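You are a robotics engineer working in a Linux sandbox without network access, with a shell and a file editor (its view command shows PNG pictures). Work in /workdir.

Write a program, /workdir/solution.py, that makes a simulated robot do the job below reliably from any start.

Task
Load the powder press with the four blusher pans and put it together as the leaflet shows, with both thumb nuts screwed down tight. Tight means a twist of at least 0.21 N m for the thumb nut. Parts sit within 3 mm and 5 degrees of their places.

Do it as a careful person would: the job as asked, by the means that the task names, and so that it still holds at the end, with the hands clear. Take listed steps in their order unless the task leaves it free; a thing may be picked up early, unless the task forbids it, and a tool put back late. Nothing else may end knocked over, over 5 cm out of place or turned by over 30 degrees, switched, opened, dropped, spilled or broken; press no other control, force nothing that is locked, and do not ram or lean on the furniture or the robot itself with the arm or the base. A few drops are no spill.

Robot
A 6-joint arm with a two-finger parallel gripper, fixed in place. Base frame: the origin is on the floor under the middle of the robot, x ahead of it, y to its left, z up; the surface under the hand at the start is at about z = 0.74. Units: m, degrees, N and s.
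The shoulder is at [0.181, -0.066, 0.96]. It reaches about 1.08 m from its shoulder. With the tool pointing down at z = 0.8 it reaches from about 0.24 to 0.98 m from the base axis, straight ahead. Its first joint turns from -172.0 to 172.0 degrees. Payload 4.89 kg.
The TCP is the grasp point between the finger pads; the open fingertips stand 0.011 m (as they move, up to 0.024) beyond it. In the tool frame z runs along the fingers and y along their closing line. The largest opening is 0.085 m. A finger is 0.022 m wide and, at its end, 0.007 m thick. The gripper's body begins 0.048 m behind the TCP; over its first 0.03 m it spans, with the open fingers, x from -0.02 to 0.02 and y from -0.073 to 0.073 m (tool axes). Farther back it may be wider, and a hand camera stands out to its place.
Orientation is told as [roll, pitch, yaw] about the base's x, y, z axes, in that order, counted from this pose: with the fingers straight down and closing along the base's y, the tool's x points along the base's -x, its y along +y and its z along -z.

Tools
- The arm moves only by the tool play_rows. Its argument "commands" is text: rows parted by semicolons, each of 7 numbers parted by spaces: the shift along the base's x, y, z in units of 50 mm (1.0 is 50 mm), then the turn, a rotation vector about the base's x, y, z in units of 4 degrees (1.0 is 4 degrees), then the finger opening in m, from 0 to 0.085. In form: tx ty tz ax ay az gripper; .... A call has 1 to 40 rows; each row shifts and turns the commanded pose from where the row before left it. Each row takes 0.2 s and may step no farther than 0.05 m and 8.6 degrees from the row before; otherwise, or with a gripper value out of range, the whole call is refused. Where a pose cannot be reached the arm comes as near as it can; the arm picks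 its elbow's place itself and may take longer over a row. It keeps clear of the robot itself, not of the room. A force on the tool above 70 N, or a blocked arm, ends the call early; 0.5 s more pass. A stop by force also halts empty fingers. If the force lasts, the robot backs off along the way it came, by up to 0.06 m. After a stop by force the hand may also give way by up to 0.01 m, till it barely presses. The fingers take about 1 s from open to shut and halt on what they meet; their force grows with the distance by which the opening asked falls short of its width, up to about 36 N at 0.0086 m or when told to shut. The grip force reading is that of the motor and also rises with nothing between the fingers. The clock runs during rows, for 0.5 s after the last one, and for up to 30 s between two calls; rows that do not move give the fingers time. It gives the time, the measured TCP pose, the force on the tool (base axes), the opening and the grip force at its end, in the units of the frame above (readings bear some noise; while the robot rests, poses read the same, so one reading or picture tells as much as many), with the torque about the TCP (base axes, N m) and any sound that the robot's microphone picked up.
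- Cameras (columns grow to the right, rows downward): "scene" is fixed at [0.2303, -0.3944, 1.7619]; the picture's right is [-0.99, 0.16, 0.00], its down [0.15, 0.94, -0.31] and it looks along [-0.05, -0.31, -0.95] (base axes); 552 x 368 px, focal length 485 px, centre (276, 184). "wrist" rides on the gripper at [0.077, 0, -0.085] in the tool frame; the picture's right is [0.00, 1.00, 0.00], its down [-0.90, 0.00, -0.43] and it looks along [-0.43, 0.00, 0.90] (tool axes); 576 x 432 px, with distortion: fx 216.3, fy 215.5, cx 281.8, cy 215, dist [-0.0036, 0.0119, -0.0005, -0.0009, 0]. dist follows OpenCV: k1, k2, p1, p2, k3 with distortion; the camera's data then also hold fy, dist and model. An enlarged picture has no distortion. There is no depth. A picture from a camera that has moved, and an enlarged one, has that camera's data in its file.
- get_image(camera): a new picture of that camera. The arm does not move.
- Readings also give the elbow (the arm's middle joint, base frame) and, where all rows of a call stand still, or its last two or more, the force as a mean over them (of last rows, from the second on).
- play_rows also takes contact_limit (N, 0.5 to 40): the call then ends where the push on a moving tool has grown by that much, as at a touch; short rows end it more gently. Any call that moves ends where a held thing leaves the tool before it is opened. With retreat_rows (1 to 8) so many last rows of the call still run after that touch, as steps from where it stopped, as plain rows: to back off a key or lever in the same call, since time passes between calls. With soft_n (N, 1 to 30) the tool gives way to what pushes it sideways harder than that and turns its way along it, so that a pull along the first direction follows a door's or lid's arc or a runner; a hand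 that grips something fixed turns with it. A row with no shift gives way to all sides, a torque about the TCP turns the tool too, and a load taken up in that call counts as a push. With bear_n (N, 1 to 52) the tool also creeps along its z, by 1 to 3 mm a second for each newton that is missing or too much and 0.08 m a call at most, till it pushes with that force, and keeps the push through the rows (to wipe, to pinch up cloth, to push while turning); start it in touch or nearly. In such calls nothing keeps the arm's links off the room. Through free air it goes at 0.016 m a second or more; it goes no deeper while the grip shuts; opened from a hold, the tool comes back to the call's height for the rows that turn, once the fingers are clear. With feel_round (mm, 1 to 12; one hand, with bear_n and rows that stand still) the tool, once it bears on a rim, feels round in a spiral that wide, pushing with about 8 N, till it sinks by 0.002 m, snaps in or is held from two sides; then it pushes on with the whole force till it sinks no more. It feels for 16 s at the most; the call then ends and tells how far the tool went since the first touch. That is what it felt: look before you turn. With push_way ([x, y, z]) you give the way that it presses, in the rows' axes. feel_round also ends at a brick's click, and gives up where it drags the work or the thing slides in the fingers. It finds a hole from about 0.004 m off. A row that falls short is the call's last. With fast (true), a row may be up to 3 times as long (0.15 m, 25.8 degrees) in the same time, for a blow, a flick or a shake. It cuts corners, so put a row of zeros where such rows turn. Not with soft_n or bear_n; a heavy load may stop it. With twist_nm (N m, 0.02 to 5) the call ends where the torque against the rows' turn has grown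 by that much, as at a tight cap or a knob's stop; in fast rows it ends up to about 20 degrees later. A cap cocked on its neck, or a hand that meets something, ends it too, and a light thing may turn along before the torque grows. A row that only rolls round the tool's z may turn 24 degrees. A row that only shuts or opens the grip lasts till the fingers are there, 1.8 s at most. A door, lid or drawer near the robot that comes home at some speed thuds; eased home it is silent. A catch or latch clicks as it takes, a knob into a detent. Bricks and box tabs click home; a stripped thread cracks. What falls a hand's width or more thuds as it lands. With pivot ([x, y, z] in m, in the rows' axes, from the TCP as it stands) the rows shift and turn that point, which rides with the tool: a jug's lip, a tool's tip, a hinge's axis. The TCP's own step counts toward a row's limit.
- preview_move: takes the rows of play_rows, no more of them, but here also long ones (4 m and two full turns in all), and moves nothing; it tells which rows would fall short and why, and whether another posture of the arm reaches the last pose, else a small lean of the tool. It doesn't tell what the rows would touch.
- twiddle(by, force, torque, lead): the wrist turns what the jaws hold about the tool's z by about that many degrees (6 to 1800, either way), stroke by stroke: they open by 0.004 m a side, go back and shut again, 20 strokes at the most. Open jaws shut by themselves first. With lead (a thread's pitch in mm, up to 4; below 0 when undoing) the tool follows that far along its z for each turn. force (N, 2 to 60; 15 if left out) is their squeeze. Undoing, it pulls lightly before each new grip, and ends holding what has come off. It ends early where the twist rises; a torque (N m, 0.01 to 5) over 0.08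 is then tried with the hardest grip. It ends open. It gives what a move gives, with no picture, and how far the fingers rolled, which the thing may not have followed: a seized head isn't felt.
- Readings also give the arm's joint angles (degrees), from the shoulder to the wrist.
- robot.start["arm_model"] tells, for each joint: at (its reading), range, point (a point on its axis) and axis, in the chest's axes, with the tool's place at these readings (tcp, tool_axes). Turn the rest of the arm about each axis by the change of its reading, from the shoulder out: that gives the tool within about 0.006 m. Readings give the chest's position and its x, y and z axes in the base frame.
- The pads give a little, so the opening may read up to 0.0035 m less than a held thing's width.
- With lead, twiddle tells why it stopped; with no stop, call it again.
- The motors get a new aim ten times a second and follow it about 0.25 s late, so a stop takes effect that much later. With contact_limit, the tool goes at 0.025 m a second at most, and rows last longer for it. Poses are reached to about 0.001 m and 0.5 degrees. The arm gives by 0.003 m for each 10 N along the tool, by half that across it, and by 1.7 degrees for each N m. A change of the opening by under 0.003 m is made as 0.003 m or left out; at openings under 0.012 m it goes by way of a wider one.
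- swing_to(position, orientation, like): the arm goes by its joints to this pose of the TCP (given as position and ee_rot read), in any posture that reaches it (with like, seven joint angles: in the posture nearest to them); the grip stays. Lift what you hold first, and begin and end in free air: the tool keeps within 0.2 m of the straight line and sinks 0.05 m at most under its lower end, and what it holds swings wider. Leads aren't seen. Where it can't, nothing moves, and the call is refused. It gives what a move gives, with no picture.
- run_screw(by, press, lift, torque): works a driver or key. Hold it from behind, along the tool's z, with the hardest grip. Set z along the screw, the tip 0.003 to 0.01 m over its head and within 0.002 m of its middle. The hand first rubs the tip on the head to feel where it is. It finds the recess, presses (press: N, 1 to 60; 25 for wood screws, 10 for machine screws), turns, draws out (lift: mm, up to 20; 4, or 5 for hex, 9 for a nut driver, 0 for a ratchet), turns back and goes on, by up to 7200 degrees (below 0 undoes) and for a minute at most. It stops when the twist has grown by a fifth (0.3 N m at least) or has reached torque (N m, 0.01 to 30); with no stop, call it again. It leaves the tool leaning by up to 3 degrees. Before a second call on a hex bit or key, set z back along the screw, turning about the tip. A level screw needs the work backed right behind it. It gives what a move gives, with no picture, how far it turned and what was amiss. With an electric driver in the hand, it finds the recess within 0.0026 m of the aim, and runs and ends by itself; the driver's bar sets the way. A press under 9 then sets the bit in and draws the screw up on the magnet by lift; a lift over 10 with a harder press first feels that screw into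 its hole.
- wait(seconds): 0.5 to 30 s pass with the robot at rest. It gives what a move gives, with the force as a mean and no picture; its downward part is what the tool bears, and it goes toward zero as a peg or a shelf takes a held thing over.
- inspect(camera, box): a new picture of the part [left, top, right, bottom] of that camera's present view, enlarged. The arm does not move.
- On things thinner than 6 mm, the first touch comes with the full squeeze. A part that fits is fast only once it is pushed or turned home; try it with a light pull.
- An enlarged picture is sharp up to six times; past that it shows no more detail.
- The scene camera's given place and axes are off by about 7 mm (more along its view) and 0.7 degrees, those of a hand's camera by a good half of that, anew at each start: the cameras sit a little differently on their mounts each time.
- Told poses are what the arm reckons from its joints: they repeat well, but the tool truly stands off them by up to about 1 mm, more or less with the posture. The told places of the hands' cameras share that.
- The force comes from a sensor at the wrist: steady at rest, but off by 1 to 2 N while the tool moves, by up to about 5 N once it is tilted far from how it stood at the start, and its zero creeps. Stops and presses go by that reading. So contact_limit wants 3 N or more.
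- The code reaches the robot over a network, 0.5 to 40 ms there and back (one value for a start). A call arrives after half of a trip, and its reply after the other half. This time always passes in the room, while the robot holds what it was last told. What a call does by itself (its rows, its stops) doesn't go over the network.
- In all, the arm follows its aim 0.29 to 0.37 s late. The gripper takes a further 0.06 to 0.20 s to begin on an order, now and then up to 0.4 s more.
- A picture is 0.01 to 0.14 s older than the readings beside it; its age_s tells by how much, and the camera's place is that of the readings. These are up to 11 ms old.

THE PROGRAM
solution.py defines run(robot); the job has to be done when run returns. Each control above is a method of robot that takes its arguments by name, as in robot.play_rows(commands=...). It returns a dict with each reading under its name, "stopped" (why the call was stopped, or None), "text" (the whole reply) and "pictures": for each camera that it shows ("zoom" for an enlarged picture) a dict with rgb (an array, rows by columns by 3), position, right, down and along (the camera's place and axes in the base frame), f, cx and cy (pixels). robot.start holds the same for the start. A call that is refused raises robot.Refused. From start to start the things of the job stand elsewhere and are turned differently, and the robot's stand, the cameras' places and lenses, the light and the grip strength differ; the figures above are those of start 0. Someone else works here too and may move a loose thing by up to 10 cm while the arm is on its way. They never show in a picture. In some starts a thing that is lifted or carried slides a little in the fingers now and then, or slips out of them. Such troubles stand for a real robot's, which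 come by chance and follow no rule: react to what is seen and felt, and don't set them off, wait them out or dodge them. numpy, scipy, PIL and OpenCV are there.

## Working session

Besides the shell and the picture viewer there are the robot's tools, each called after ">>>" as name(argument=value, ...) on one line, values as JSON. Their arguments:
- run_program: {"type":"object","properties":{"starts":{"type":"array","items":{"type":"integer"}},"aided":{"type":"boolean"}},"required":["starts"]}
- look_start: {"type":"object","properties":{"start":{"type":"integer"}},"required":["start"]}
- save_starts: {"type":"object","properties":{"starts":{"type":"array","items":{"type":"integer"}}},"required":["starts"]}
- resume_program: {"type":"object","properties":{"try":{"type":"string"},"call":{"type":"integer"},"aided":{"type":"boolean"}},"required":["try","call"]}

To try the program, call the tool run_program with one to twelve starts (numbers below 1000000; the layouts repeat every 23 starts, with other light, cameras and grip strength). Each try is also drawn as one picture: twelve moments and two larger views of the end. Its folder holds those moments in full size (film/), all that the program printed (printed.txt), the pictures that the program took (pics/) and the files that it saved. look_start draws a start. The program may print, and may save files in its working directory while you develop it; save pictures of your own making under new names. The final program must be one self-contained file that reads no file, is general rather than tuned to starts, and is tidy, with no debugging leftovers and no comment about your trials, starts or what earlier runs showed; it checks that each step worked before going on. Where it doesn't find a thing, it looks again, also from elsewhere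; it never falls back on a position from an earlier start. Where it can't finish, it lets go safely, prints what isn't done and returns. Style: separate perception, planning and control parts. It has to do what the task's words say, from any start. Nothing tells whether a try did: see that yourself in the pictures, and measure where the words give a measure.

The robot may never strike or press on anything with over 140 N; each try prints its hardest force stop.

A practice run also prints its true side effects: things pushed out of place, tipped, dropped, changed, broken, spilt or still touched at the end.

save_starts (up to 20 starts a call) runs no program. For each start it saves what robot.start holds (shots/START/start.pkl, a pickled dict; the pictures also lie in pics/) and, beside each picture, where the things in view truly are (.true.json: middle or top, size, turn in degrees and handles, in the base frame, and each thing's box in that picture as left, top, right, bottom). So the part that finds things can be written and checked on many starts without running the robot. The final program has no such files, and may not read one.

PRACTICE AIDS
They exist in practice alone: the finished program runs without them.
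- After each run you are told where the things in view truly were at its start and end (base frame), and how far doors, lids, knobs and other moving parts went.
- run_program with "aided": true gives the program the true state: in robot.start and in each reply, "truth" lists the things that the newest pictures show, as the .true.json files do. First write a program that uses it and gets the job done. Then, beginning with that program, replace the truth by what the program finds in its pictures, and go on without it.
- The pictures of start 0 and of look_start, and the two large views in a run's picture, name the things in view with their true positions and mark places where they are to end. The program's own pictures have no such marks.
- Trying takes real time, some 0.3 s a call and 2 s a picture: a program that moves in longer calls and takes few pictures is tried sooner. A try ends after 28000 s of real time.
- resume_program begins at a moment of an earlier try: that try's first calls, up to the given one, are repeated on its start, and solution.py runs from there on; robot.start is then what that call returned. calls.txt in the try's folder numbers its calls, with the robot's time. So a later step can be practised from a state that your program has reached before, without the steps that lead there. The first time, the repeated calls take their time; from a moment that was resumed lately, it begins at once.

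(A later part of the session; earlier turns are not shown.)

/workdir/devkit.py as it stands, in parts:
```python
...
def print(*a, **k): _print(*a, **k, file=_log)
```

```bash
cd /workdir && grep -n "FAULT\|TROUBLE\|=== STEP\|##" runs/022_start126/log.txt | cut -c1-200 | head -50
```

```text
40:  120/  88  === STEP 0 nest plate  wall 251 cpu 72
66:  160/ 130  === STEP 1 blusher pan  wall 294 cpu 74
84:  196/ 168  === STEP 2 blusher pan  wall 318 cpu 76
104:  227/ 208  === STEP 3 blusher pan  wall 346 cpu 78
120:  257/ 240  === STEP 4 blusher pan  wall 370 cpu 80
129:  273/ 257   @@ FAULT drop blusher pan at [ 212. -243.  119.]
130:  276/ 259   !! TROUBLE in carry Trouble('the part slipped out of the fingers')
132:  277/ 261  === STEP 4 blusher pan AGAIN wall 382 cpu 81
213:  441/ 410  !! TROUBLE Trouble('the blusher pan is not in its seat')
215:  442/ 412  === STEP 4 blusher pan AGAIN wall 599 cpu 160
261:  509/ 494  === STEP 5 guide plate  wall 736 cpu 227
268:  554/ 508   !! TROUBLE in take Trouble('the fingers missed the guide plate')
270:  555/ 510  === STEP 5 guide plate AGAIN wall 761 cpu 228
274:  575/ 535   !! TROUBLE in press_in Trouble('the press is not where it was seen')
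276:  577/ 537  === STEP 5 guide plate AGAIN wall 792 cpu 236
280:  596/ 561   !! TROUBLE in press_in Trouble('the press is not where it was seen')
282:  598/ 563  === STEP 5 guide plate AGAIN wall 832 cpu 245
286:  617/ 587   !! TROUBLE in press_in Trouble('the press is not where it was seen')
288:  618/ 589  === STEP 5 guide plate AGAIN wall 870 cpu 254
292:  639/ 613   !! TROUBLE in press_in Trouble('the press is not where it was seen')
294:  641/ 615  === STEP 5 guide plate AGAIN wall 909 cpu 263
298:  660/ 639   !! TROUBLE in press_in Trouble('the press is not where it was seen')
300:  661/ 641  === STEP 5 guide plate AGAIN wall 942 cpu 272
304:  680/ 665   !! TROUBLE in press_in Trouble('the press is not where it was seen')
306:  682/ 667  === STEP 5 guide plate AGAIN wall 977 cpu 281
310:  701/ 691   !! TROUBLE in press_in Trouble('the press is not where it was seen')
```

```bash
cd /workdir && sed -n 120,280p runs/022_start126/log.txt | cut -c1-200 | grep -v "^                <\(stop\|thick\|thumb\|punch\|pressure\)"
```

```text
  257/ 240  === STEP 4 blusher pan  wall 370 cpu 80
  257/ 240  take <blusher pan [ 531.19 -733.22  762.28] tilt 0.7 yaw -0.0 s 0.73 err [ 1.19 -1.22 -1.72]> (54.0, 0, 10.25)
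  257/ 241   choose_grip -> Grip([ 531.36 -733.43  783.9 ] [15.    0.29  0.65] rest False open 40 cost 0.0)
  261/ 244   refind -> True <blusher pan [ 529.39 -732.45  764.51] tilt 0.0 yaw 0.0 s 0.90 err [-0.61 -0.45  0.51]>
  261/ 245   choose_grip -> Grip([ 529.39 -732.45  786.14] [15.  0.  0.] rest False open 40 cost 0.0)
  263/ 248   refind -> True <blusher pan [ 529.41 -732.57  764.11] tilt 0.0 yaw 0.0 s 0.80 err [-0.59 -0.57  0.11]>
  268/ 251   creep -> touched False miss [-0.11 -0.73  0.26] F [ 0.2 -0.5  1. ]
  270/ 255   check_hand -> in hand [-1.17  0.02 23.2 ] swing 0.6 w 26.0 <blusher pan [ 530.6 -732.7  788.4] tilt 0.6 yaw 0.0 s 0.51 err [ 0.6 -0.7 -0.6]>
  270/ 255  insert (54.0, 0, 10.25)
  273/ 257   @@ FAULT drop blusher pan at [ 212. -243.  119.]
  276/ 259   !! TROUBLE in carry Trouble('the part slipped out of the fingers')
  276/ 259  free_hand
  277/ 261  === STEP 4 blusher pan AGAIN wall 382 cpu 81
  285/ 280  finish blusher pan (54.0, 0, 10.25)
  296/ 283   travel -> no way to [  10.7  -901.04  883.51] [179.99   0.     0.  ]
  296/ 283   travel -> no way to [  54.31 -895.45  870.96] [179.99   0.     0.  ]
  297/ 287   press_in -> <press base [   4.51 -807.18  758.77] tilt 0.6 yaw -0.3 s 0.00 err [-216.49 -295.18   10.77] -15.3>
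  297/ 287   inspect_seat -> None None press <press base [   4.51 -807.18  758.77] tilt 0.6 yaw -0.3 s 0.00 err [-216.49 -295.18   10.77] -15.3>
  297/ 287  finish -> False
  297/ 287  search blusher pan
  304/ 305  search -> 
                <press base [   4.51 -807.18  758.77] tilt 0.6 yaw -0.3 s 0.82 err [-216.49 -295.18   10.77] -15.3>
                <guide plate [   4.2  -807.11  765.41] tilt 0.5 yaw -0.1 s 0.73 err [-0.8  -0.11  0.41] -0.1>
                <blusher pan [ 483.98 -691.63  751.8 ] tilt 1.0 yaw -0.0 s 0.71 err [-1.02 -0.63 -0.2 ]>
  304/ 305  take <blusher pan [ 483.98 -691.63  751.8 ] tilt 1.0 yaw -0.0 s 0.71 err [-1.02 -0.63 -0.2 ]> (54.0, 0, 10.25)
  304/ 306   choose_grip -> Grip([ 483.66 -691.82  773.95] [30.   -0.95  0.01] rest False open 40 cost 0.3)
  338/ 309   refind -> True <blusher pan [ 484.46 -692.04  752.55] tilt 0.0 yaw 0.0 s 0.90 err [-0.54 -1.04  0.55]>
  338/ 310   choose_grip -> Grip([ 484.46 -692.04  774.18] [30. -0. -0.] rest False open 40 cost 0.3)
  340/ 313   refind -> True <blusher pan [ 484.4  -691.95  751.98] tilt 0.0 yaw 0.0 s 0.80 err [-0.6  -0.95 -0.02]>
  345/ 316   creep -> touched False miss [0.3  0.05 0.49] F [ 0.6 -0.5  1. ]
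  346/ 318   creep -> touched False miss [0.1  0.15 0.49] F [ 0.2 -0.6  0.7]
  348/ 320   creep -> touched False miss [0.4  0.35 0.49] F [ 0.4 -0.7  0.7]
  350/ 322   creep -> touched False miss [-0.   -0.45  0.09] F [ 0.4 -0.8  0.6]
  353/ 326   check_hand -> in hand [-0.74  0.08 22.44] swing 1.1 w 25.7 <blusher pan [ 484.81 -691.63  775.76] tilt 0.8 yaw 0.0 s 0.58 err [-0.19 -0.63 -0.24]>
  353/ 326  insert (54.0, 0, 10.25)
  358/ 331   check_hand -> in hand [-1.12  0.12 22.93] swing 1.3 w 25.7 <blusher pan [  58.74 -808.18  787.26] tilt 0.7 yaw -30.2 s 0.71 err [-0.26 -0.18 -0.74]>
  358/ 332   press_in -> <press base [   4.88 -806.54  758.95] tilt 0.6 yaw -0.3 s 0.00 err [-216.12 -294.54   10.95] -15.3>
  361/ 334   creep -> touched True miss [ 0.29 -0.32  2.95] F [ 0.4 -0.7  1.7]
  364/ 336  finish blusher pan (54.0, 0, 10.25)
  364/ 336   travel -> no way to [ 134.91 -902.99  848.95] [-0.31  0.    0.  ]
  364/ 336   travel -> no way to [  97.67 -900.94  845.76] [-0.31  0.    0.  ]
  364/ 336   travel -> no way to [  63.8  -895.69  836.98] [-0.31  0.    0.  ]
  364/ 336   travel -> no way to [ 163.6  -902.06  847.07] [-0.31  0.    0.  ]
  364/ 336   travel -> no way to [ 105.01 -887.12  854.45] [-0.31  0.    0.  ]
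  371/ 346   press_in -> <press base [   4.48 -806.99  759.24] tilt 0.6 yaw -0.2 s 0.00 err [-216.52 -294.99   11.24] -15.2>
  371/ 346   inspect_seat -> <blusher pan [  58.52 -807.32  771.6 ] tilt 3.9 yaw -0.2 s 0.80 err [-0.48 -0.32 -0.4 ]> [ 0.12 -0.05  1.72] press <press base [   4.48 -806.99  759.24] tilt 0.6 yaw -0.2 
  371/ 346   straddle <blusher pan [  58.52 -807.32  771.6 ] tilt 3.9 yaw -0.2 s 0.80 err [-0.48 -0.32 -0.4 ]> (54.0, 0, 10.25) 0
  377/ 350    creep -> touched False miss [ 0.3  -0.14 -0.42] F [ 0.4 -0.6  0.9]
  377/ 350   centre_and_lower <blusher pan [  58.52 -807.32  771.6 ] tilt 3.9 yaw -0.2 s 0.80 err [-0.48 -0.32 -0.4 ]> (54.0, 0, 10.25)
  380/ 352    creep -> touched False miss [ 0.3  -0.14  1.8 ] F [ 0.6 -0.1  5.1]
  383/ 354   travel -> no way to [ 135.07 -902.53  849.42] [-0.2  0.   0. ]
  383/ 354   travel -> no way to [  97.83 -900.56  846.23] [-0.2  0.   0. ]
  383/ 354   travel -> no way to [  63.95 -895.37  837.45] [-0.2  0.   0. ]
  383/ 354   travel -> no way to [ 163.76 -901.54  847.54] [-0.2  0.   0. ]
  392/ 366   press_in -> <press base [   4.49 -807.46  759.32] tilt 0.6 yaw -0.2 s 0.00 err [-216.51 -295.46   11.32] -15.2>
  392/ 366   inspect_seat -> <blusher pan [  58.46 -807.45  771.34] tilt 8.4 yaw -0.6 s 0.72 err [-0.54  0.55  0.34]> [0.05 0.32 1.38] press <press base [   4.49 -807.46  759.32] tilt 0.6 yaw -0.2 s 0
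  392/ 366   straddle <blusher pan [  58.46 -807.45  771.34] tilt 8.4 yaw -0.6 s 0.72 err [-0.54  0.55  0.34]> (54.0, 0, 10.25) 90
  399/ 370    creep -> touched False miss [ 0.18 -0.23 -0.5 ] F [ 0.4 -0.8  1. ]
  399/ 370   centre_and_lower <blusher pan [  58.46 -807.45  771.34] tilt 8.4 yaw -0.6 s 0.72 err [-0.54  0.55  0.34]> (54.0, 0, 10.25)
  401/ 372    creep -> touched False miss [ 0.18 -0.23  1.29] F [ 0.7 -0.1  4.7]
  404/ 374   travel -> no way to [ 135.02 -903.09  849.5 ] [-0.24  0.    0.  ]
  404/ 374   travel -> no way to [  97.78 -901.09  846.3 ] [-0.24  0.    0.  ]
  404/ 374   travel -> no way to [  63.9  -895.88  837.53] [-0.24  0.    0.  ]
  404/ 374   travel -> no way to [ 163.7  -902.12  847.61] [-0.24  0.    0.  ]
  404/ 374   travel -> no way to [ 105.1  -887.26  854.99] [-0.24  0.    0.  ]
  411/ 384   press_in -> <press base [   4.44 -808.68  759.38] tilt 0.6 yaw -0.9 s 0.00 err [-216.56 -296.68   11.38] -15.9>
  411/ 384   inspect_seat -> <blusher pan [  58.28 -808.34  771.58] tilt 6.0 yaw -0.7 s 0.62 err [-0.72  0.66  0.58]> [-0.09  1.25  1.57] press <press base [   4.44 -808.68  759.38] tilt 0.6 yaw -0.9 
  411/ 384   straddle <blusher pan [  58.28 -808.34  771.58] tilt 6.0 yaw -0.7 s 0.62 err [-0.72  0.66  0.58]> (54.0, 0, 10.25) 0
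  417/ 388    creep -> touched False miss [-0.76 -0.02  0.05] F [ 0.4 -0.9  1. ]
  417/ 388   centre_and_lower <blusher pan [  58.28 -808.34  771.58] tilt 6.0 yaw -0.7 s 0.62 err [-0.72  0.66  0.58]> (54.0, 0, 10.25)
  420/ 390    creep -> touched False miss [-0.76 -0.02  1.41] F [0.7 0.5 4.1]
  422/ 392   travel -> no way to [ 133.91 -905.74  849.56] [-0.87  0.    0.  ]
  422/ 392   travel -> no way to [  96.69 -903.33  846.36] [-0.87  0.    0.  ]
  422/ 392   travel -> no way to [  62.88 -897.75  837.59] [-0.87  0.    0.  ]
  422/ 392   travel -> no way to [ 104.17 -889.58  855.05] [-0.87  0.    0.  ]
  429/ 402   press_in -> <press base [   4.46 -807.4   759.39] tilt 0.6 yaw -0.4 s 0.00 err [-216.54 -295.4    11.39] -15.4>
  429/ 402   inspect_seat -> <blusher pan [  58.4  -806.68  771.62] tilt 5.5 yaw -0.2 s 0.62 err [-0.6   1.32  0.62]> [0.01 1.18 1.6 ] press <press base [   4.46 -807.4   759.39] tilt 0.6 yaw -0.4 s 0
  429/ 402   straddle <blusher pan [  58.4  -806.68  771.62] tilt 5.5 yaw -0.2 s 0.62 err [-0.6   1.32  0.62]> (54.0, 0, 10.25) 90
  435/ 406    creep -> touched False miss [ 0.32 -0.24  0.23] F [ 0.6 -0.7  1.1]
  435/ 406   centre_and_lower <blusher pan [  58.4  -806.68  771.62] tilt 5.5 yaw -0.2 s 0.62 err [-0.6   1.32  0.62]> (54.0, 0, 10.25)
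  438/ 408    creep -> touched False miss [ 0.22 -0.14  1.63] F [0.7 0.4 4.6]
  441/ 410  finish -> False
  441/ 410  !! TROUBLE Trouble('the blusher pan is not in its seat')
  441/ 410  free_hand
  442/ 412  === STEP 4 blusher pan AGAIN wall 599 cpu 160
  450/ 431  finish blusher pan (54.0, 0, 10.25)
  450/ 431   travel -> no way to [ 134.74 -903.38  849.57] [-0.39  0.    0.  ]
  450/ 431   travel -> no way to [  97.5  -901.28  846.38] [-0.39  0.    0.  ]
  450/ 431   travel -> no way to [  63.64 -895.98  837.6 ] [-0.39  0.    0.  ]
  450/ 431   travel -> no way to [ 163.43 -902.48  847.68] [-0.39  0.    0.  ]
  450/ 431   travel -> no way to [ 104.86 -887.47  855.07] [-0.39  0.    0.  ]
  463/ 438   press_in -> <press base [   4.76 -806.55  759.42] tilt 0.6 yaw 0.1 s 0.00 err [-216.24 -294.55   11.42] -14.9>
  463/ 438   inspect_seat -> <blusher pan [  58.56 -805.16  771.97] tilt 6.2 yaw 0.1 s 0.62 err [-0.44  0.84  0.97]> [-0.12  1.4   1.92] press <press base [   4.76 -806.55  759.42] tilt 0.6 yaw 0.1 s 
  463/ 438   straddle <blusher pan [  58.56 -805.16  771.97] tilt 6.2 yaw 0.1 s 0.62 err [-0.44  0.84  0.97]> (54.0, 0, 10.25) 0
  469/ 442    creep -> touched False miss [ 0.02  0.57 -0.2 ] F [ 0.5 -0.7  0.8]
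  469/ 442   centre_and_lower <blusher pan [  58.56 -805.16  771.97] tilt 6.2 yaw 0.1 s 0.62 err [-0.44  0.84  0.97]> (54.0, 0, 10.25)
  472/ 444    creep -> touched False miss [0.02 0.47 1.92] F [ 0.6 -0.5  4.8]
  475/ 446   travel -> no way to [ 135.82 -901.46  849.6 ] [0.08 0.   0.  ]
  475/ 446   travel -> no way to [  98.56 -899.67  846.41] [0.08 0.   0.  ]
  475/ 446   travel -> no way to [  64.66 -894.65  837.63] [0.08 0.   0.  ]
  475/ 446   travel -> no way to [ 164.5  -900.33  847.72] [0.08 0.   0.  ]
  484/ 458   press_in -> <press base [   4.7  -807.56  759.62] tilt 0.6 yaw -0.3 s 0.00 err [-216.3  -295.56   11.62] -15.3>
  484/ 458   inspect_seat -> <blusher pan [  58.53 -807.76  772.18] tilt 8.2 yaw -0.6 s 0.62 err [-0.47  0.24  1.18]> [-0.09  0.17  1.93] press <press base [   4.7  -807.56  759.62] tilt 0.6 yaw -0.3 
  484/ 458   straddle <blusher pan [  58.53 -807.76  772.18] tilt 8.2 yaw -0.6 s 0.62 err [-0.47  0.24  1.18]> (54.0, 0, 10.25) 90
  490/ 462    creep -> touched False miss [-0.22 -0.18  0.01] F [ 0.9 -0.8  0.7]
  490/ 462   centre_and_lower <blusher pan [  58.53 -807.76  772.18] tilt 8.2 yaw -0.6 s 0.62 err [-0.47  0.24  1.18]> (54.0, 0, 10.25)
  493/ 464    creep -> touched False miss [-0.22 -0.18  1.94] F [1.1 0.3 4.5]
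  496/ 466   travel -> no way to [ 135.13 -903.32  849.8 ] [-0.29  0.    0.  ]
  496/ 466   travel -> no way to [  97.89 -901.28  846.6 ] [-0.29  0.    0.  ]
  496/ 466   travel -> no way to [  64.02 -896.04  837.83] [-0.29  0.    0.  ]
  496/ 466   travel -> no way to [ 163.82 -902.38  847.91] [-0.29  0.    0.  ]
  496/ 466   travel -> no way to [ 105.23 -887.46  855.29] [-0.29  0.    0.  ]
  502/ 476   press_in -> <press base [   4.84 -806.4   759.52] tilt 0.6 yaw 0.2 s 0.00 err [-216.16 -294.4    11.52] -14.8>
  502/ 476   inspect_seat -> <blusher pan [  58.97 -805.51  770.87] tilt 6.0 yaw 0.3 s 0.60 err [-0.03  0.49 -0.13]> [0.15 0.86 0.79] press <press base [   4.9  -806.53  759.45] tilt 0.6 yaw 0.3 s 0.0
  502/ 476  finish -> True
  502/ 476  search guide plate
  509/ 494  search -> 
                <press base [   4.9  -806.53  759.45] tilt 0.6 yaw 0.3 s 0.82 err [-216.1  -294.53   11.45] -14.7>
                <guide plate [   4.86 -806.3   765.73] tilt 0.5 yaw 0.3 s 0.72 err [-0.14 -0.3   0.73] 0.3>
  509/ 494  === STEP 5 guide plate  wall 736 cpu 227
  509/ 494  take <guide plate [   4.86 -806.3   765.73] tilt 0.5 yaw 0.3 s 0.72 err [-0.14 -0.3   0.73] 0.3> (0, 0, 18)
  509/ 495   choose_grip -> Grip([   4.88 -806.52  790.05] [0.26 0.05 0.51] rest False open 66 cost 0.0)
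  542/ 498   refind -> True <guide plate [   5.02 -806.49  765.75] tilt 0.0 yaw 0.3 s 0.70 err [ 0.02 -0.49  0.75] 0.3>
  542/ 499   choose_grip -> Grip([   5.02 -806.49  790.05] [ 0.27 -0.   -0.  ] rest False open 66 cost 0.0)
  544/ 502   refind -> True <guide plate [   4.92 -806.48  765.9 ] tilt 0.0 yaw 0.3 s 0.68 err [-0.08 -0.48  0.9 ] 0.3>
  549/ 505   creep -> touched False miss [ 0.38 -0.92 -0.  ] F [ 0.6 -1.   0.8]
  554/ 508   !! TROUBLE in take Trouble('the fingers missed the guide plate')
  554/ 508  free_hand
  555/ 510  === STEP 5 guide plate AGAIN wall 761 cpu 228
  562/ 529  finish guide plate (0, 0, 18)
  574/ 532   travel -> no way to [  11.82 -900.03  884.51] [-179.74    0.      0.  ]
  574/ 532   travel -> no way to [  55.4  -894.24  871.96] [-179.74    0.      0.  ]
  575/ 535   !! TROUBLE in press_in Trouble('the press is not where it was seen')
  575/ 535  free_hand
  577/ 537  === STEP 5 guide plate AGAIN wall 792 cpu 236
  582/ 555  finish guide plate (0, 0, 18)
  595/ 558   travel -> no way to [  11.82 -900.03  884.51] [-179.74    0.      0.  ]
  595/ 558   travel -> no way to [  55.4  -894.24  871.96] [-179.74    0.      0.  ]
  596/ 561   !! TROUBLE in press_in Trouble('the press is not where it was seen')
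```

View /workdir/tmp/a.png

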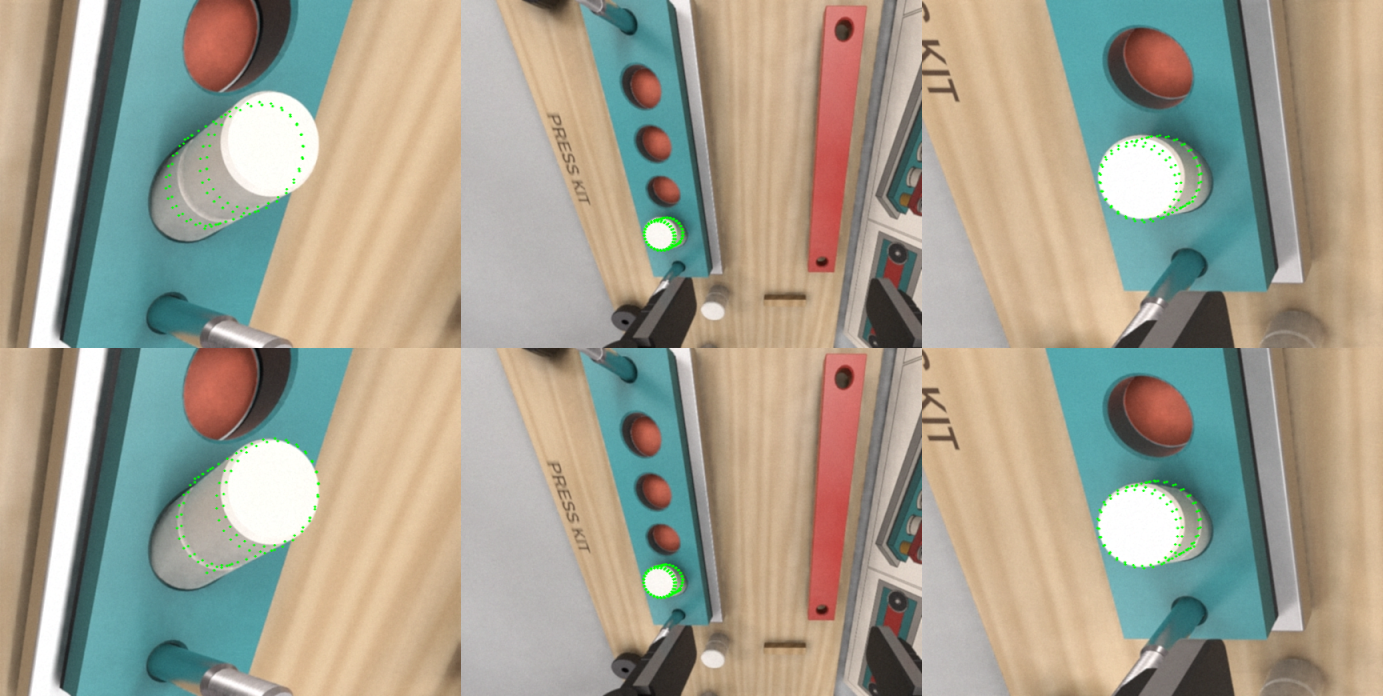

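```bash
cd /workdir && cat > solution.py <<'E'
def run(robot):
    o = robot.play_rows(commands=';'.join(['0 0 0 0 0 0 0.0']*8))
    print('grip', o['grip_force'], o['width'])
E
```

```text
(no output)
```

>>> run_program(starts=[0,116,119,120,121,125,126,93,94,95,96,98], aided=true)

```text
start 0: the program ran to its end; ended at 3 s after 1 calls; force stops 0; side effects: none; picture: runs/023_start0/film.png
truly, at the start (base frame, m): press base middle [0.18, -0.707, 0.789], turned 180.0 degrees; nest plate middle [0.405, -0.807, 0.761], turned 180.0 degrees; guide plate middle [-0.045, -0.807, 0.765], turned 180.0 degrees; pressure bar middle [0.18, -0.842, 0.765], turned 180.0 degrees; blusher pan middle [0.48, -0.732, 0.764], turned 180.0 degrees; punch middle [0.075, -0.616, 0.764], turned 135.0 degrees; blusher pan middle [0.428, -0.732, 0.764], turned 180.0 degrees; punch middle [-0.136, -0.571, 0.755], turned -16.0 degrees; blusher pan middle [0.376, -0.732, 0.764], turned 180.0 degrees; punch middle [-0.016, -0.732, 0.764], turned 180.0 degrees; blusher pan middle [0.324, -0.732, 0.764], turned 180.0 degrees; punch middle [0.036, -0.732, 0.764], turned 180.0 degrees; stop sleeve middle [0.556, -0.801, 0.749], turned 76.0 degrees; thick washer middle [0.388, -0.657, 0.763], turned 180.0 degrees; stop sleeve middle [-0.003, -0.613, 0.759], turned 36.0 degrees; thick washer middle [-0.028, -0.657, 0.763], turned 180.0 degrees
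truly, at the end (base frame, m): press base middle [0.18, -0.707, 0.789], turned 180.0 degrees; nest plate middle [0.405, -0.807, 0.761], turned 180.0 degrees; guide plate middle [-0.045, -0.807, 0.765], turned 180.0 degrees; pressure bar middle [0.18, -0.842, 0.765], turned 180.0 degrees; blusher pan middle [0.48, -0.732, 0.764], turned 180.0 degrees; punch middle [0.075, -0.616, 0.764], turned 135.0 degrees; blusher pan middle [0.428, -0.732, 0.764], turned 180.0 degrees; punch middle [-0.136, -0.571, 0.755], turned -16.0 degrees; blusher pan middle [0.376, -0.732, 0.764], turned 180.0 degrees; punch middle [-0.016, -0.732, 0.764], turned 180.0 degrees; blusher pan middle [0.324, -0.732, 0.764], turned 180.0 degrees; punch middle [0.036, -0.732, 0.764], turned 180.0 degrees; stop sleeve middle [0.556, -0.801, 0.749], turned 76.0 degrees; thick washer middle [0.388, -0.657, 0.763], turned 180.0 degrees; stop sleeve middle [-0.003, -0.613, 0.759], turned 36.0 degrees; thick washer middle [-0.028, -0.657, 0.763], turned 180.0 degrees
grip 29.0 0.0

start 116: the program ran to its end; ended at 3 s after 1 calls; force stops 0; side effects: none; picture: runs/023_start116/film.png
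truly, at the start (base frame, m): press base middle [0.33, -0.707, 0.789], turned -180.0 degrees; nest plate middle [0.555, -0.807, 0.761], turned -180.0 degrees; guide plate middle [0.105, -0.807, 0.765], turned -180.0 degrees; pressure bar middle [0.33, -0.842, 0.765], turned -180.0 degrees; blusher pan middle [0.63, -0.732, 0.764], turned -180.0 degrees; punch middle [0.213, -0.577, 0.752], turned -1.0 degrees; blusher pan middle [0.578, -0.732, 0.764], turned 180.0 degrees; punch middle [0.027, -0.616, 0.764], turned 57.0 degrees; blusher pan middle [0.526, -0.732, 0.764], turned -180.0 degrees; punch middle [0.269, -0.637, 0.764], turned -2.0 degrees; blusher pan middle [0.474, -0.732, 0.764], turned -180.0 degrees; punch middle [0.137, -0.721, 0.764], turned 163.0 degrees; stop sleeve middle [0.625, -0.615, 0.759], turned -103.0 degrees; thick washer middle [0.538, -0.657, 0.763], turned -180.0 degrees; stop sleeve middle [0.092, -0.621, 0.759], turned 5.0 degrees; thick washer middle [0.122, -0.657, 0.763], turned -180.0 degrees
truly, at the end (base frame, m): press base middle [0.33, -0.707, 0.789], turned -180.0 degrees; nest plate middle [0.555, -0.807, 0.761], turned -180.0 degrees; guide plate middle [0.105, -0.807, 0.765], turned -180.0 degrees; pressure bar middle [0.33, -0.842, 0.765], turned -180.0 degrees; blusher pan middle [0.63, -0.732, 0.764], turned -180.0 degrees; punch middle [0.213, -0.577, 0.752], turned -1.0 degrees; blusher pan middle [0.578, -0.732, 0.764], turned 180.0 degrees; punch middle [0.027, -0.616, 0.764], turned 57.0 degrees; blusher pan middle [0.526, -0.732, 0.764], turned -180.0 degrees; punch middle [0.269, -0.637, 0.764], turned -2.0 degrees; blusher pan middle [0.474, -0.732, 0.764], turned -180.0 degrees; punch middle [0.137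, -0.721, 0.764], turned 163.0 degrees; stop sleeve middle [0.625, -0.615, 0.759], turned -103.0 degrees; thick washer middle [0.538, -0.657, 0.763], turned -180.0 degrees; stop sleeve middle [0.092, -0.621, 0.759], turned 5.0 degrees; thick washer middle [0.122, -0.657, 0.763], turned -180.0 degrees
grip 25.5 0.0

start 119: the program ran to its end; ended at 3 s after 1 calls; force stops 0; side effects: none; picture: runs/023_start119/film.png
truly, at the start (base frame, m): press base middle [0.19, -0.646, 0.788], turned -101.0 degrees; nest plate middle [0.405, -0.807, 0.761], turned 180.0 degrees; guide plate middle [-0.045, -0.807, 0.765], turned 180.0 degrees; pressure bar middle [0.18, -0.842, 0.765], turned 180.0 degrees; blusher pan middle [0.48, -0.732, 0.764], turned -180.0 degrees; punch middle [-0.067, -0.54, 0.755], turned -81.0 degrees; blusher pan middle [0.428, -0.732, 0.764], turned 180.0 degrees; punch middle [-0.135, -0.569, 0.752], turned -179.0 degrees; blusher pan middle [0.376, -0.732, 0.764], turned 180.0 degrees; punch middle [0.087, -0.731, 0.764], turned 20.0 degrees; blusher pan middle [0.324, -0.732, 0.764], turned 180.0 degrees; punch middle [0.085, -0.679, 0.764], turned -36.0 degrees; stop sleeve middle [0.409, -0.541, 0.75], turned 114.0 degrees; thick washer middle [0.388, -0.657, 0.763], turned 180.0 degrees; stop sleeve middle [-0.139, -0.717, 0.759], turned -46.0 degrees; thick washer middle [-0.028, -0.657, 0.763], turned 180.0 degrees
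truly, at the end (base frame, m): press base middle [0.19, -0.646, 0.788], turned -101.0 degrees; nest plate middle [0.405, -0.807, 0.761], turned 180.0 degrees; guide plate middle [-0.045, -0.807, 0.765], turned 180.0 degrees; pressure bar middle [0.18, -0.842, 0.765], turned 180.0 degrees; blusher pan middle [0.48, -0.732, 0.764], turned -180.0 degrees; punch middle [-0.067, -0.54, 0.755], turned -81.0 degrees; blusher pan middle [0.428, -0.732, 0.764], turned 180.0 degrees; punch middle [-0.135, -0.569, 0.752], turned -179.0 degrees; blusher pan middle [0.376, -0.732, 0.764], turned 180.0 degrees; punch middle [0.087, -0.731, 0.764], turned 20.0 degrees; blusher pan middle [0.324, -0.732, 0.764], turned 180.0 degrees; punch middle [0.085, -0.679, 0.764], turned -36.0 degrees; stop sleeve middle [0.409, -0.541, 0.75], turned 114.0 degrees; thick washer middle [0.388, -0.657, 0.763], turned 180.0 degrees; stop sleeve middle [-0.139, -0.717, 0.759], turned -46.0 degrees; thick washer middle [-0.028, -0.657, 0.763], turned 180.0 degrees
grip 16.4 0.0

start 120: the program ran to its end; ended at 3 s after 1 calls; force stops 0; side effects: none; picture: runs/023_start120/film.png
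truly, at the start (base frame, m): press base middle [0.112, -0.63, 0.788], turned -106.0 degrees; nest plate middle [0.355, -0.807, 0.761], turned 180.0 degrees; guide plate middle [-0.095, -0.807, 0.765], turned 180.0 degrees; pressure bar middle [0.13, -0.842, 0.765], turned 180.0 degrees; blusher pan middle [0.43, -0.732, 0.764], turned 180.0 degrees; punch middle [-0.205, -0.634, 0.764], turned -9.0 degrees; blusher pan middle [0.378, -0.732, 0.764], turned 180.0 degrees; punch middle [-0.282, -0.667, 0.755], turned -89.0 degrees; blusher pan middle [0.326, -0.732, 0.764], turned 180.0 degrees; punch middle [-0.067, -0.698, 0.764], turned -83.0 degrees; blusher pan middle [0.274, -0.732, 0.764], turned 180.0 degrees; punch middle [-0.074, -0.748, 0.764], turned -10.0 degrees; stop sleeve middle [0.238, -0.619, 0.759], turned 114.0 degrees; thick washer middle [0.338, -0.657, 0.763], turned 180.0 degrees; stop sleeve middle [-0.103, -0.611, 0.759], turned 180.0 degrees; thick washer middle [-0.078, -0.657, 0.763], turned 180.0 degrees
truly, at the end (base frame, m): press base middle [0.112, -0.63, 0.788], turned -106.0 degrees; nest plate middle [0.355, -0.807, 0.761], turned 180.0 degrees; guide plate middle [-0.095, -0.807, 0.765], turned 180.0 degrees; pressure bar middle [0.13, -0.842, 0.765], turned 180.0 degrees; blusher pan middle [0.43, -0.732, 0.764], turned 180.0 degrees; punch middle [-0.205, -0.634, 0.764], turned -9.0 degrees; blusher pan middle [0.378, -0.732, 0.764], turned 180.0 degrees; punch middle [-0.282, -0.667, 0.755], turned -89.0 degrees; blusher pan middle [0.326, -0.732, 0.764], turned 180.0 degrees; punch middle [-0.067, -0.698, 0.764], turned -83.0 degrees; blusher pan middle [0.274, -0.732, 0.764], turned 180.0 degrees; punch middle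 [-0.074, -0.748, 0.764], turned -10.0 degrees; stop sleeve middle [0.238, -0.619, 0.759], turned 114.0 degrees; thick washer middle [0.338, -0.657, 0.763], turned 180.0 degrees; stop sleeve middle [-0.103, -0.611, 0.759], turned 180.0 degrees; thick washer middle [-0.078, -0.657, 0.763], turned 180.0 degrees
grip 24.5 0.0

start 121: the program ran to its end; ended at 3 s after 1 calls; force stops 0; side effects: none; picture: runs/023_start121/film.png
truly, at the start (base frame, m): press base middle [0.18, -0.707, 0.789], turned 180.0 degrees; nest plate middle [0.405, -0.807, 0.761], turned 180.0 degrees; guide plate middle [-0.045, -0.807, 0.765], turned 180.0 degrees; pressure bar middle [0.18, -0.842, 0.765], turned 180.0 degrees; blusher pan middle [0.48, -0.732, 0.764], turned 180.0 degrees; punch middle [-0.058, -0.709, 0.764], turned 162.0 degrees; blusher pan middle [0.428, -0.732, 0.764], turned 180.0 degrees; punch middle [-0.09, -0.869, 0.764], turned 39.0 degrees; blusher pan middle [0.376, -0.732, 0.764], turned 180.0 degrees; punch middle [0.09, -0.629, 0.764], turned 38.0 degrees; blusher pan middle [0.324, -0.732, 0.764], turned 180.0 degrees; punch middle [0.036, -0.732, 0.764], turned 180.0 degrees; stop sleeve middle [0.442, -0.913, 0.75], turned 145.0 degrees; thick washer middle [0.388, -0.657, 0.763], turned -180.0 degrees; stop sleeve middle [-0.182, -0.77, 0.749], turned 92.0 degrees; thick washer middle [-0.028, -0.657, 0.763], turned -180.0 degrees
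truly, at the end (base frame, m): press base middle [0.18, -0.707, 0.789], turned 180.0 degrees; nest plate middle [0.405, -0.807, 0.761], turned 180.0 degrees; guide plate middle [-0.045, -0.807, 0.765], turned 180.0 degrees; pressure bar middle [0.18, -0.842, 0.765], turned 180.0 degrees; blusher pan middle [0.48, -0.732, 0.764], turned 180.0 degrees; punch middle [-0.058, -0.709, 0.764], turned 162.0 degrees; blusher pan middle [0.428, -0.732, 0.764], turned 180.0 degrees; punch middle [-0.09, -0.869, 0.764], turned 39.0 degrees; blusher pan middle [0.376, -0.732, 0.764], turned 180.0 degrees; punch middle [0.09, -0.629, 0.764], turned 38.0 degrees; blusher pan middle [0.324, -0.732, 0.764], turned 180.0 degrees; punch middle [0.036, -0.732, 0.764], turned 180.0 degrees; stop sleeve middle [0.442, -0.913, 0.75], turned 145.0 degrees; thick washer middle [0.388, -0.657, 0.763], turned -180.0 degrees; stop sleeve middle [-0.182, -0.77, 0.749], turned 92.0 degrees; thick washer middle [-0.028, -0.657, 0.763], turned -180.0 degrees
grip 28.2 0.0

start 125: the program ran to its end; ended at 3 s after 1 calls; force stops 0; side effects: none; picture: runs/023_start125/film.png
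truly, at the start (base frame, m): press base middle [0.225, -0.665, 0.788], turned 88.0 degrees; nest plate middle [0.455, -0.807, 0.761], turned 180.0 degrees; guide plate middle [0.005, -0.807, 0.765], turned 180.0 degrees; pressure bar middle [0.23, -0.842, 0.765], turned 180.0 degrees; punch middle [-0.106, -0.713, 0.764], turned -170.0 degrees; blusher pan middle [0.478, -0.732, 0.764], turned 180.0 degrees; punch middle [-0.016, -0.527, 0.755], turned 112.0 degrees; blusher pan middle [0.426, -0.732, 0.764], turned 180.0 degrees; punch middle [0.034, -0.732, 0.764], turned -180.0 degrees; blusher pan middle [0.374, -0.732, 0.764], turned 180.0 degrees; punch middle [0.086, -0.732, 0.764], turned -180.0 degrees; stop sleeve middle [0.532, -0.663, 0.759], turned -7.0 degrees; thick washer middle [0.438, -0.657, 0.763], turned 180.0 degrees; stop sleeve middle [-0.009, -0.58, 0.749], turned 177.0 degrees; thick washer middle [0.022, -0.657, 0.763], turned 180.0 degrees; thumb nut middle [0.302, -0.71, 0.758], turned -19.0 degrees
truly, at the end (base frame, m): press base middle [0.225, -0.665, 0.788], turned 88.0 degrees; nest plate middle [0.455, -0.807, 0.761], turned 180.0 degrees; guide plate middle [0.005, -0.807, 0.765], turned 180.0 degrees; pressure bar middle [0.23, -0.842, 0.765], turned 180.0 degrees; blusher pan middle [0.53, -0.732, 0.764], turned 180.0 degrees; punch middle [-0.106, -0.713, 0.764], turned -170.0 degrees; blusher pan middle [0.478, -0.732, 0.764], turned 180.0 degrees; punch middle [-0.016, -0.527, 0.755], turned 112.0 degrees; blusher pan middle [0.426, -0.732, 0.764], turned 180.0 degrees; punch middle [0.034, -0.732, 0.764], turned -180.0 degrees; blusher pan middle [0.374, -0.732, 0.764], turned 180.0 degrees; punch middle [0.086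, -0.732, 0.764], turned -180.0 degrees; stop sleeve middle [0.532, -0.663, 0.759], turned -7.0 degrees; thick washer middle [0.438, -0.657, 0.763], turned 180.0 degrees; stop sleeve middle [-0.009, -0.58, 0.749], turned 177.0 degrees; thick washer middle [0.022, -0.657, 0.763], turned 180.0 degrees
grip 30.0 0.0

start 126: the program ran to its end; ended at 4 s after 1 calls; force stops 0; side effects: none; picture: runs/023_start126/film.png
truly, at the start (base frame, m): press base middle [0.204, -0.628, 0.788], turned 60.0 degrees; nest plate middle [0.455, -0.807, 0.761], turned 180.0 degrees; guide plate middle [0.005, -0.807, 0.765], turned 180.0 degrees; pressure bar middle [0.23, -0.842, 0.765], turned 180.0 degrees; blusher pan middle [0.53, -0.732, 0.764], turned 180.0 degrees; punch middle [-0.031, -0.655, 0.764], turned -123.0 degrees; blusher pan middle [0.478, -0.732, 0.764], turned -180.0 degrees; punch middle [0.01, -0.55, 0.755], turned -27.0 degrees; blusher pan middle [0.426, -0.732, 0.764], turned 180.0 degrees; punch middle [0.043, -0.698, 0.764], turned -78.0 degrees; blusher pan middle [0.374, -0.732, 0.764], turned 180.0 degrees; punch middle [0.086, -0.732, 0.764], turned -180.0 degrees; stop sleeve middle [0.365, -0.584, 0.749], turned 3.0 degrees; thick washer middle [0.438, -0.657, 0.763], turned 180.0 degrees; stop sleeve middle [0.09, -0.581, 0.749], turned -180.0 degrees; thick washer middle [0.022, -0.657, 0.763], turned -180.0 degrees
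truly, at the end (base frame, m): press base middle [0.204, -0.628, 0.788], turned 60.0 degrees; nest plate middle [0.455, -0.807, 0.761], turned 180.0 degrees; guide plate middle [0.005, -0.807, 0.765], turned 180.0 degrees; pressure bar middle [0.23, -0.842, 0.765], turned 180.0 degrees; blusher pan middle [0.53, -0.732, 0.764], turned 180.0 degrees; punch middle [-0.031, -0.655, 0.764], turned -123.0 degrees; blusher pan middle [0.478, -0.732, 0.764], turned -180.0 degrees; punch middle [0.01, -0.55, 0.755], turned -27.0 degrees; blusher pan middle [0.426, -0.732, 0.764], turned 180.0 degrees; punch middle [0.043, -0.698, 0.764], turned -78.0 degrees; blusher pan middle [0.374, -0.732, 0.764], turned 180.0 degrees; punch middle [0.086, -0.732, 0.764], turned -180.0 degrees; stop sleeve middle [0.365, -0.584, 0.749], turned 3.0 degrees; thick washer middle [0.438, -0.657, 0.763], turned 180.0 degrees; stop sleeve middle [0.09, -0.581, 0.749], turned -180.0 degrees; thick washer middle [0.022, -0.657, 0.763], turned -180.0 degrees
grip 18.2 0.0

start 93: the program ran to its end; ended at 3 s after 1 calls; force stops 0; side effects: none; picture: runs/023_start93/film.png
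truly, at the start (base frame, m): press base middle [0.33, -0.707, 0.789], turned -180.0 degrees; nest plate middle [0.555, -0.807, 0.761], turned -180.0 degrees; guide plate middle [0.105, -0.807, 0.765], turned -180.0 degrees; pressure bar middle [0.33, -0.842, 0.765], turned -180.0 degrees; blusher pan middle [0.63, -0.732, 0.764], turned -180.0 degrees; punch middle [0.213, -0.577, 0.752], turned -1.0 degrees; blusher pan middle [0.578, -0.732, 0.764], turned 180.0 degrees; punch middle [0.027, -0.616, 0.764], turned 57.0 degrees; blusher pan middle [0.526, -0.732, 0.764], turned -180.0 degrees; punch middle [0.269, -0.637, 0.764], turned -2.0 degrees; blusher pan middle [0.474, -0.732, 0.764], turned -180.0 degrees; punch middle [0.137, -0.721, 0.764], turned 163.0 degrees; stop sleeve middle [0.625, -0.615, 0.759], turned -103.0 degrees; thick washer middle [0.538, -0.657, 0.763], turned -180.0 degrees; stop sleeve middle [0.092, -0.621, 0.759], turned 5.0 degrees; thick washer middle [0.122, -0.657, 0.763], turned -180.0 degrees
truly, at the end (base frame, m): press base middle [0.33, -0.707, 0.789], turned -180.0 degrees; nest plate middle [0.555, -0.807, 0.761], turned -180.0 degrees; guide plate middle [0.105, -0.807, 0.765], turned -180.0 degrees; pressure bar middle [0.33, -0.842, 0.765], turned -180.0 degrees; blusher pan middle [0.63, -0.732, 0.764], turned -180.0 degrees; punch middle [0.213, -0.577, 0.752], turned -1.0 degrees; blusher pan middle [0.578, -0.732, 0.764], turned 180.0 degrees; punch middle [0.027, -0.616, 0.764], turned 57.0 degrees; blusher pan middle [0.526, -0.732, 0.764], turned -180.0 degrees; punch middle [0.269, -0.637, 0.764], turned -2.0 degrees; blusher pan middle [0.474, -0.732, 0.764], turned -180.0 degrees; punch middle [0.137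, -0.721, 0.764], turned 163.0 degrees; stop sleeve middle [0.625, -0.615, 0.759], turned -103.0 degrees; thick washer middle [0.538, -0.657, 0.763], turned -180.0 degrees; stop sleeve middle [0.092, -0.621, 0.759], turned 5.0 degrees; thick washer middle [0.122, -0.657, 0.763], turned -180.0 degrees
grip 17.9 0.0

start 94: the program ran to its end; ended at 3 s after 1 calls; force stops 0; side effects: none; picture: runs/023_start94/film.png
truly, at the start (base frame, m): press base middle [0.23, -0.757, 0.789], turned 180.0 degrees; nest plate middle [0.455, -0.857, 0.761], turned 180.0 degrees; guide plate middle [0.005, -0.857, 0.765], turned 180.0 degrees; pressure bar middle [0.23, -0.892, 0.765], turned 180.0 degrees; blusher pan middle [0.53, -0.782, 0.764], turned 180.0 degrees; punch middle [-0.119, -0.664, 0.764], turned 100.0 degrees; blusher pan middle [0.478, -0.782, 0.764], turned 180.0 degrees; punch middle [-0.026, -0.656, 0.764], turned 65.0 degrees; blusher pan middle [0.426, -0.782, 0.764], turned 180.0 degrees; punch middle [0.034, -0.782, 0.764], turned 180.0 degrees; blusher pan middle [0.374, -0.782, 0.764], turned 180.0 degrees; punch middle [0.242, -0.68, 0.764], turned -116.0 degrees; stop sleeve middle [0.564, -0.687, 0.759], turned 7.0 degrees; thick washer middle [0.438, -0.707, 0.763], turned 180.0 degrees; stop sleeve middle [0.292, -0.658, 0.759], turned -177.0 degrees; thick washer middle [0.022, -0.707, 0.763], turned 180.0 degrees
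truly, at the end (base frame, m): press base middle [0.23, -0.757, 0.789], turned 180.0 degrees; nest plate middle [0.455, -0.857, 0.761], turned 180.0 degrees; guide plate middle [0.005, -0.857, 0.765], turned 180.0 degrees; pressure bar middle [0.23, -0.892, 0.765], turned 180.0 degrees; blusher pan middle [0.53, -0.782, 0.764], turned 180.0 degrees; punch middle [-0.119, -0.664, 0.764], turned 100.0 degrees; blusher pan middle [0.478, -0.782, 0.764], turned 180.0 degrees; punch middle [-0.026, -0.656, 0.764], turned 65.0 degrees; blusher pan middle [0.426, -0.782, 0.764], turned 180.0 degrees; punch middle [0.034, -0.782, 0.764], turned 180.0 degrees; blusher pan middle [0.374, -0.782, 0.764], turned 180.0 degrees; punch middle [0.242, -0.68, 0.764], turned -116.0 degrees; stop sleeve middle [0.564, -0.687, 0.759], turned 7.0 degrees; thick washer middle [0.438, -0.707, 0.763], turned 180.0 degrees; stop sleeve middle [0.292, -0.658, 0.759], turned -177.0 degrees; thick washer middle [0.022, -0.707, 0.763], turned 180.0 degrees
grip 19.0 0.0

start 95: the program ran to its end; ended at 3 s after 1 calls; force stops 0; side effects: none; picture: runs/023_start95/film.png
truly, at the start (base frame, m): press base middle [0.408, 0.592, 0.789], turned -45.0 degrees; nest plate middle [0.32, 0.822, 0.761], turned -45.0 degrees; guide plate middle [0.638, 0.503, 0.765], turned -45.0 degrees; pressure bar middle [0.503, 0.687, 0.765], turned -45.0 degrees; blusher pan middle [0.214, 0.822, 0.764], turned -45.0 degrees; punch middle [0.566, 0.329, 0.764], turned -173.0 degrees; blusher pan middle [0.25, 0.785, 0.764], turned -45.0 degrees; punch middle [0.696, 0.288, 0.755], turned -123.0 degrees; blusher pan middle [0.287, 0.748, 0.764], turned -45.0 degrees; punch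 middle [0.476, 0.459, 0.764], turned -2.0 degrees; blusher pan middle [0.324, 0.711, 0.764], turned -45.0 degrees; punch middle [0.528, 0.508, 0.764], turned -45.0 degrees; stop sleeve middle [0.144, 0.887, 0.75], turned -15.0 degrees; thick washer middle [0.226, 0.704, 0.763], turned -45.0 degrees; stop sleeve middle [0.458, 0.306, 0.75], turned 133.0 degrees; thick washer middle [0.52, 0.409, 0.763], turned -45.0 degrees
truly, at the end (base frame, m): press base middle [0.408, 0.592, 0.789], turned -45.0 degrees; nest plate middle [0.32, 0.822, 0.761], turned -45.0 degrees; guide plate middle [0.638, 0.503, 0.765], turned -45.0 degrees; pressure bar middle [0.503, 0.687, 0.765], turned -45.0 degrees; blusher pan middle [0.214, 0.822, 0.764], turned -45.0 degrees; punch middle [0.566, 0.329, 0.764], turned -173.0 degrees; blusher pan middle [0.25, 0.785, 0.764], turned -45.0 degrees; punch middle [0.696, 0.288, 0.755], turned -123.0 degrees; blusher pan middle [0.287, 0.748, 0.764], turned -45.0 degrees; punch middle [0.476, 0.459, 0.764], turned -2.0 degrees; blusher pan middle [0.324, 0.711, 0.764], turned -45.0 degrees; punch middle [0.528, 0.508, 0.764], turned -45.0 degrees; stop sleeve middle [0.144, 0.887, 0.75], turned -15.0 degrees; thick washer middle [0.226, 0.704, 0.763], turned -45.0 degrees; stop sleeve middle [0.458, 0.306, 0.75], turned 133.0 degrees; thick washer middle [0.52, 0.409, 0.763], turned -45.0 degrees
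grip 23.7 0.0

start 96: the program ran to its end; ended at 3 s after 1 calls; force stops 0; side effects: none; picture: runs/023_start96/film.png
truly, at the start (base frame, m): press base middle [0.19, -0.646, 0.788], turned -101.0 degrees; nest plate middle [0.405, -0.807, 0.761], turned 180.0 degrees; guide plate middle [-0.045, -0.807, 0.765], turned 180.0 degrees; pressure bar middle [0.18, -0.842, 0.765], turned 180.0 degrees; blusher pan middle [0.48, -0.732, 0.764], turned -180.0 degrees; punch middle [-0.067, -0.54, 0.755], turned -81.0 degrees; blusher pan middle [0.428, -0.732, 0.764], turned 180.0 degrees; punch middle [-0.135, -0.569, 0.752], turned -179.0 degrees; blusher pan middle [0.376, -0.732, 0.764], turned 180.0 degrees; punch middle [0.087, -0.731, 0.764], turned 20.0 degrees; blusher pan middle [0.324, -0.732, 0.764], turned 180.0 degrees; punch middle [0.085, -0.679, 0.764], turned -36.0 degrees; stop sleeve middle [0.409, -0.541, 0.75], turned 114.0 degrees; thick washer middle [0.388, -0.657, 0.763], turned 180.0 degrees; stop sleeve middle [-0.139, -0.717, 0.759], turned -46.0 degrees; thick washer middle [-0.028, -0.657, 0.763], turned 180.0 degrees
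truly, at the end (base frame, m): press base middle [0.19, -0.646, 0.788], turned -101.0 degrees; nest plate middle [0.405, -0.807, 0.761], turned 180.0 degrees; guide plate middle [-0.045, -0.807, 0.765], turned 180.0 degrees; pressure bar middle [0.18, -0.842, 0.765], turned 180.0 degrees; blusher pan middle [0.48, -0.732, 0.764], turned -180.0 degrees; punch middle [-0.067, -0.54, 0.755], turned -81.0 degrees; blusher pan middle [0.428, -0.732, 0.764], turned 180.0 degrees; punch middle [-0.135, -0.569, 0.752], turned -179.0 degrees; blusher pan middle [0.376, -0.732, 0.764], turned 180.0 degrees; punch middle [0.087, -0.731, 0.764], turned 20.0 degrees; blusher pan middle [0.324, -0.732, 0.764], turned 180.0 degrees; punch middle [0.085, -0.679, 0.764], turned -36.0 degrees; stop sleeve middle [0.409, -0.541, 0.75], turned 114.0 degrees; thick washer middle [0.388, -0.657, 0.763], turned 180.0 degrees; stop sleeve middle [-0.139, -0.717, 0.759], turned -46.0 degrees; thick washer middle [-0.028, -0.657, 0.763], turned 180.0 degrees
grip 22.1 0.0

start 98: the program ran to its end; ended at 3 s after 1 calls; force stops 0; side effects: none; picture: runs/023_start98/film.png
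truly, at the start (base frame, m): press base middle [0.18, -0.707, 0.789], turned 180.0 degrees; nest plate middle [0.405, -0.807, 0.761], turned 180.0 degrees; guide plate middle [-0.045, -0.807, 0.765], turned 180.0 degrees; pressure bar middle [0.18, -0.842, 0.765], turned 180.0 degrees; blusher pan middle [0.48, -0.732, 0.764], turned 180.0 degrees; punch middle [-0.058, -0.709, 0.764], turned 162.0 degrees; blusher pan middle [0.428, -0.732, 0.764], turned 180.0 degrees; punch middle [-0.09, -0.869, 0.764], turned 39.0 degrees; blusher pan middle [0.376, -0.732, 0.764], turned 180.0 degrees; punch middle [0.09, -0.629, 0.764], turned 38.0 degrees; blusher pan middle [0.324, -0.732, 0.764], turned 180.0 degrees; punch middle [0.036, -0.732, 0.764], turned 180.0 degrees; stop sleeve middle [0.442, -0.913, 0.75], turned 145.0 degrees; thick washer middle [0.388, -0.657, 0.763], turned -180.0 degrees; stop sleeve middle [-0.182, -0.77, 0.749], turned 92.0 degrees; thick washer middle [-0.028, -0.657, 0.763], turned -180.0 degrees
truly, at the end (base frame, m): press base middle [0.18, -0.707, 0.789], turned 180.0 degrees; nest plate middle [0.405, -0.807, 0.761], turned 180.0 degrees; guide plate middle [-0.045, -0.807, 0.765], turned 180.0 degrees; pressure bar middle [0.18, -0.842, 0.765], turned 180.0 degrees; blusher pan middle [0.48, -0.732, 0.764], turned 180.0 degrees; punch middle [-0.058, -0.709, 0.764], turned 162.0 degrees; blusher pan middle [0.428, -0.732, 0.764], turned 180.0 degrees; punch middle [-0.09, -0.869, 0.764], turned 39.0 degrees; blusher pan middle [0.376, -0.732, 0.764], turned 180.0 degrees; punch middle [0.09, -0.629, 0.764], turned 38.0 degrees; blusher pan middle [0.324, -0.732, 0.764], turned 180.0 degrees; punch middle [0.036, -0.732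, 0.764], turned 180.0 degrees; stop sleeve middle [0.442, -0.913, 0.75], turned 145.0 degrees; thick washer middle [0.388, -0.657, 0.763], turned -180.0 degrees; stop sleeve middle [-0.182, -0.77, 0.749], turned 92.0 degrees; thick washer middle [-0.028, -0.657, 0.763], turned -180.0 degrees
grip 27.5 0.0
```

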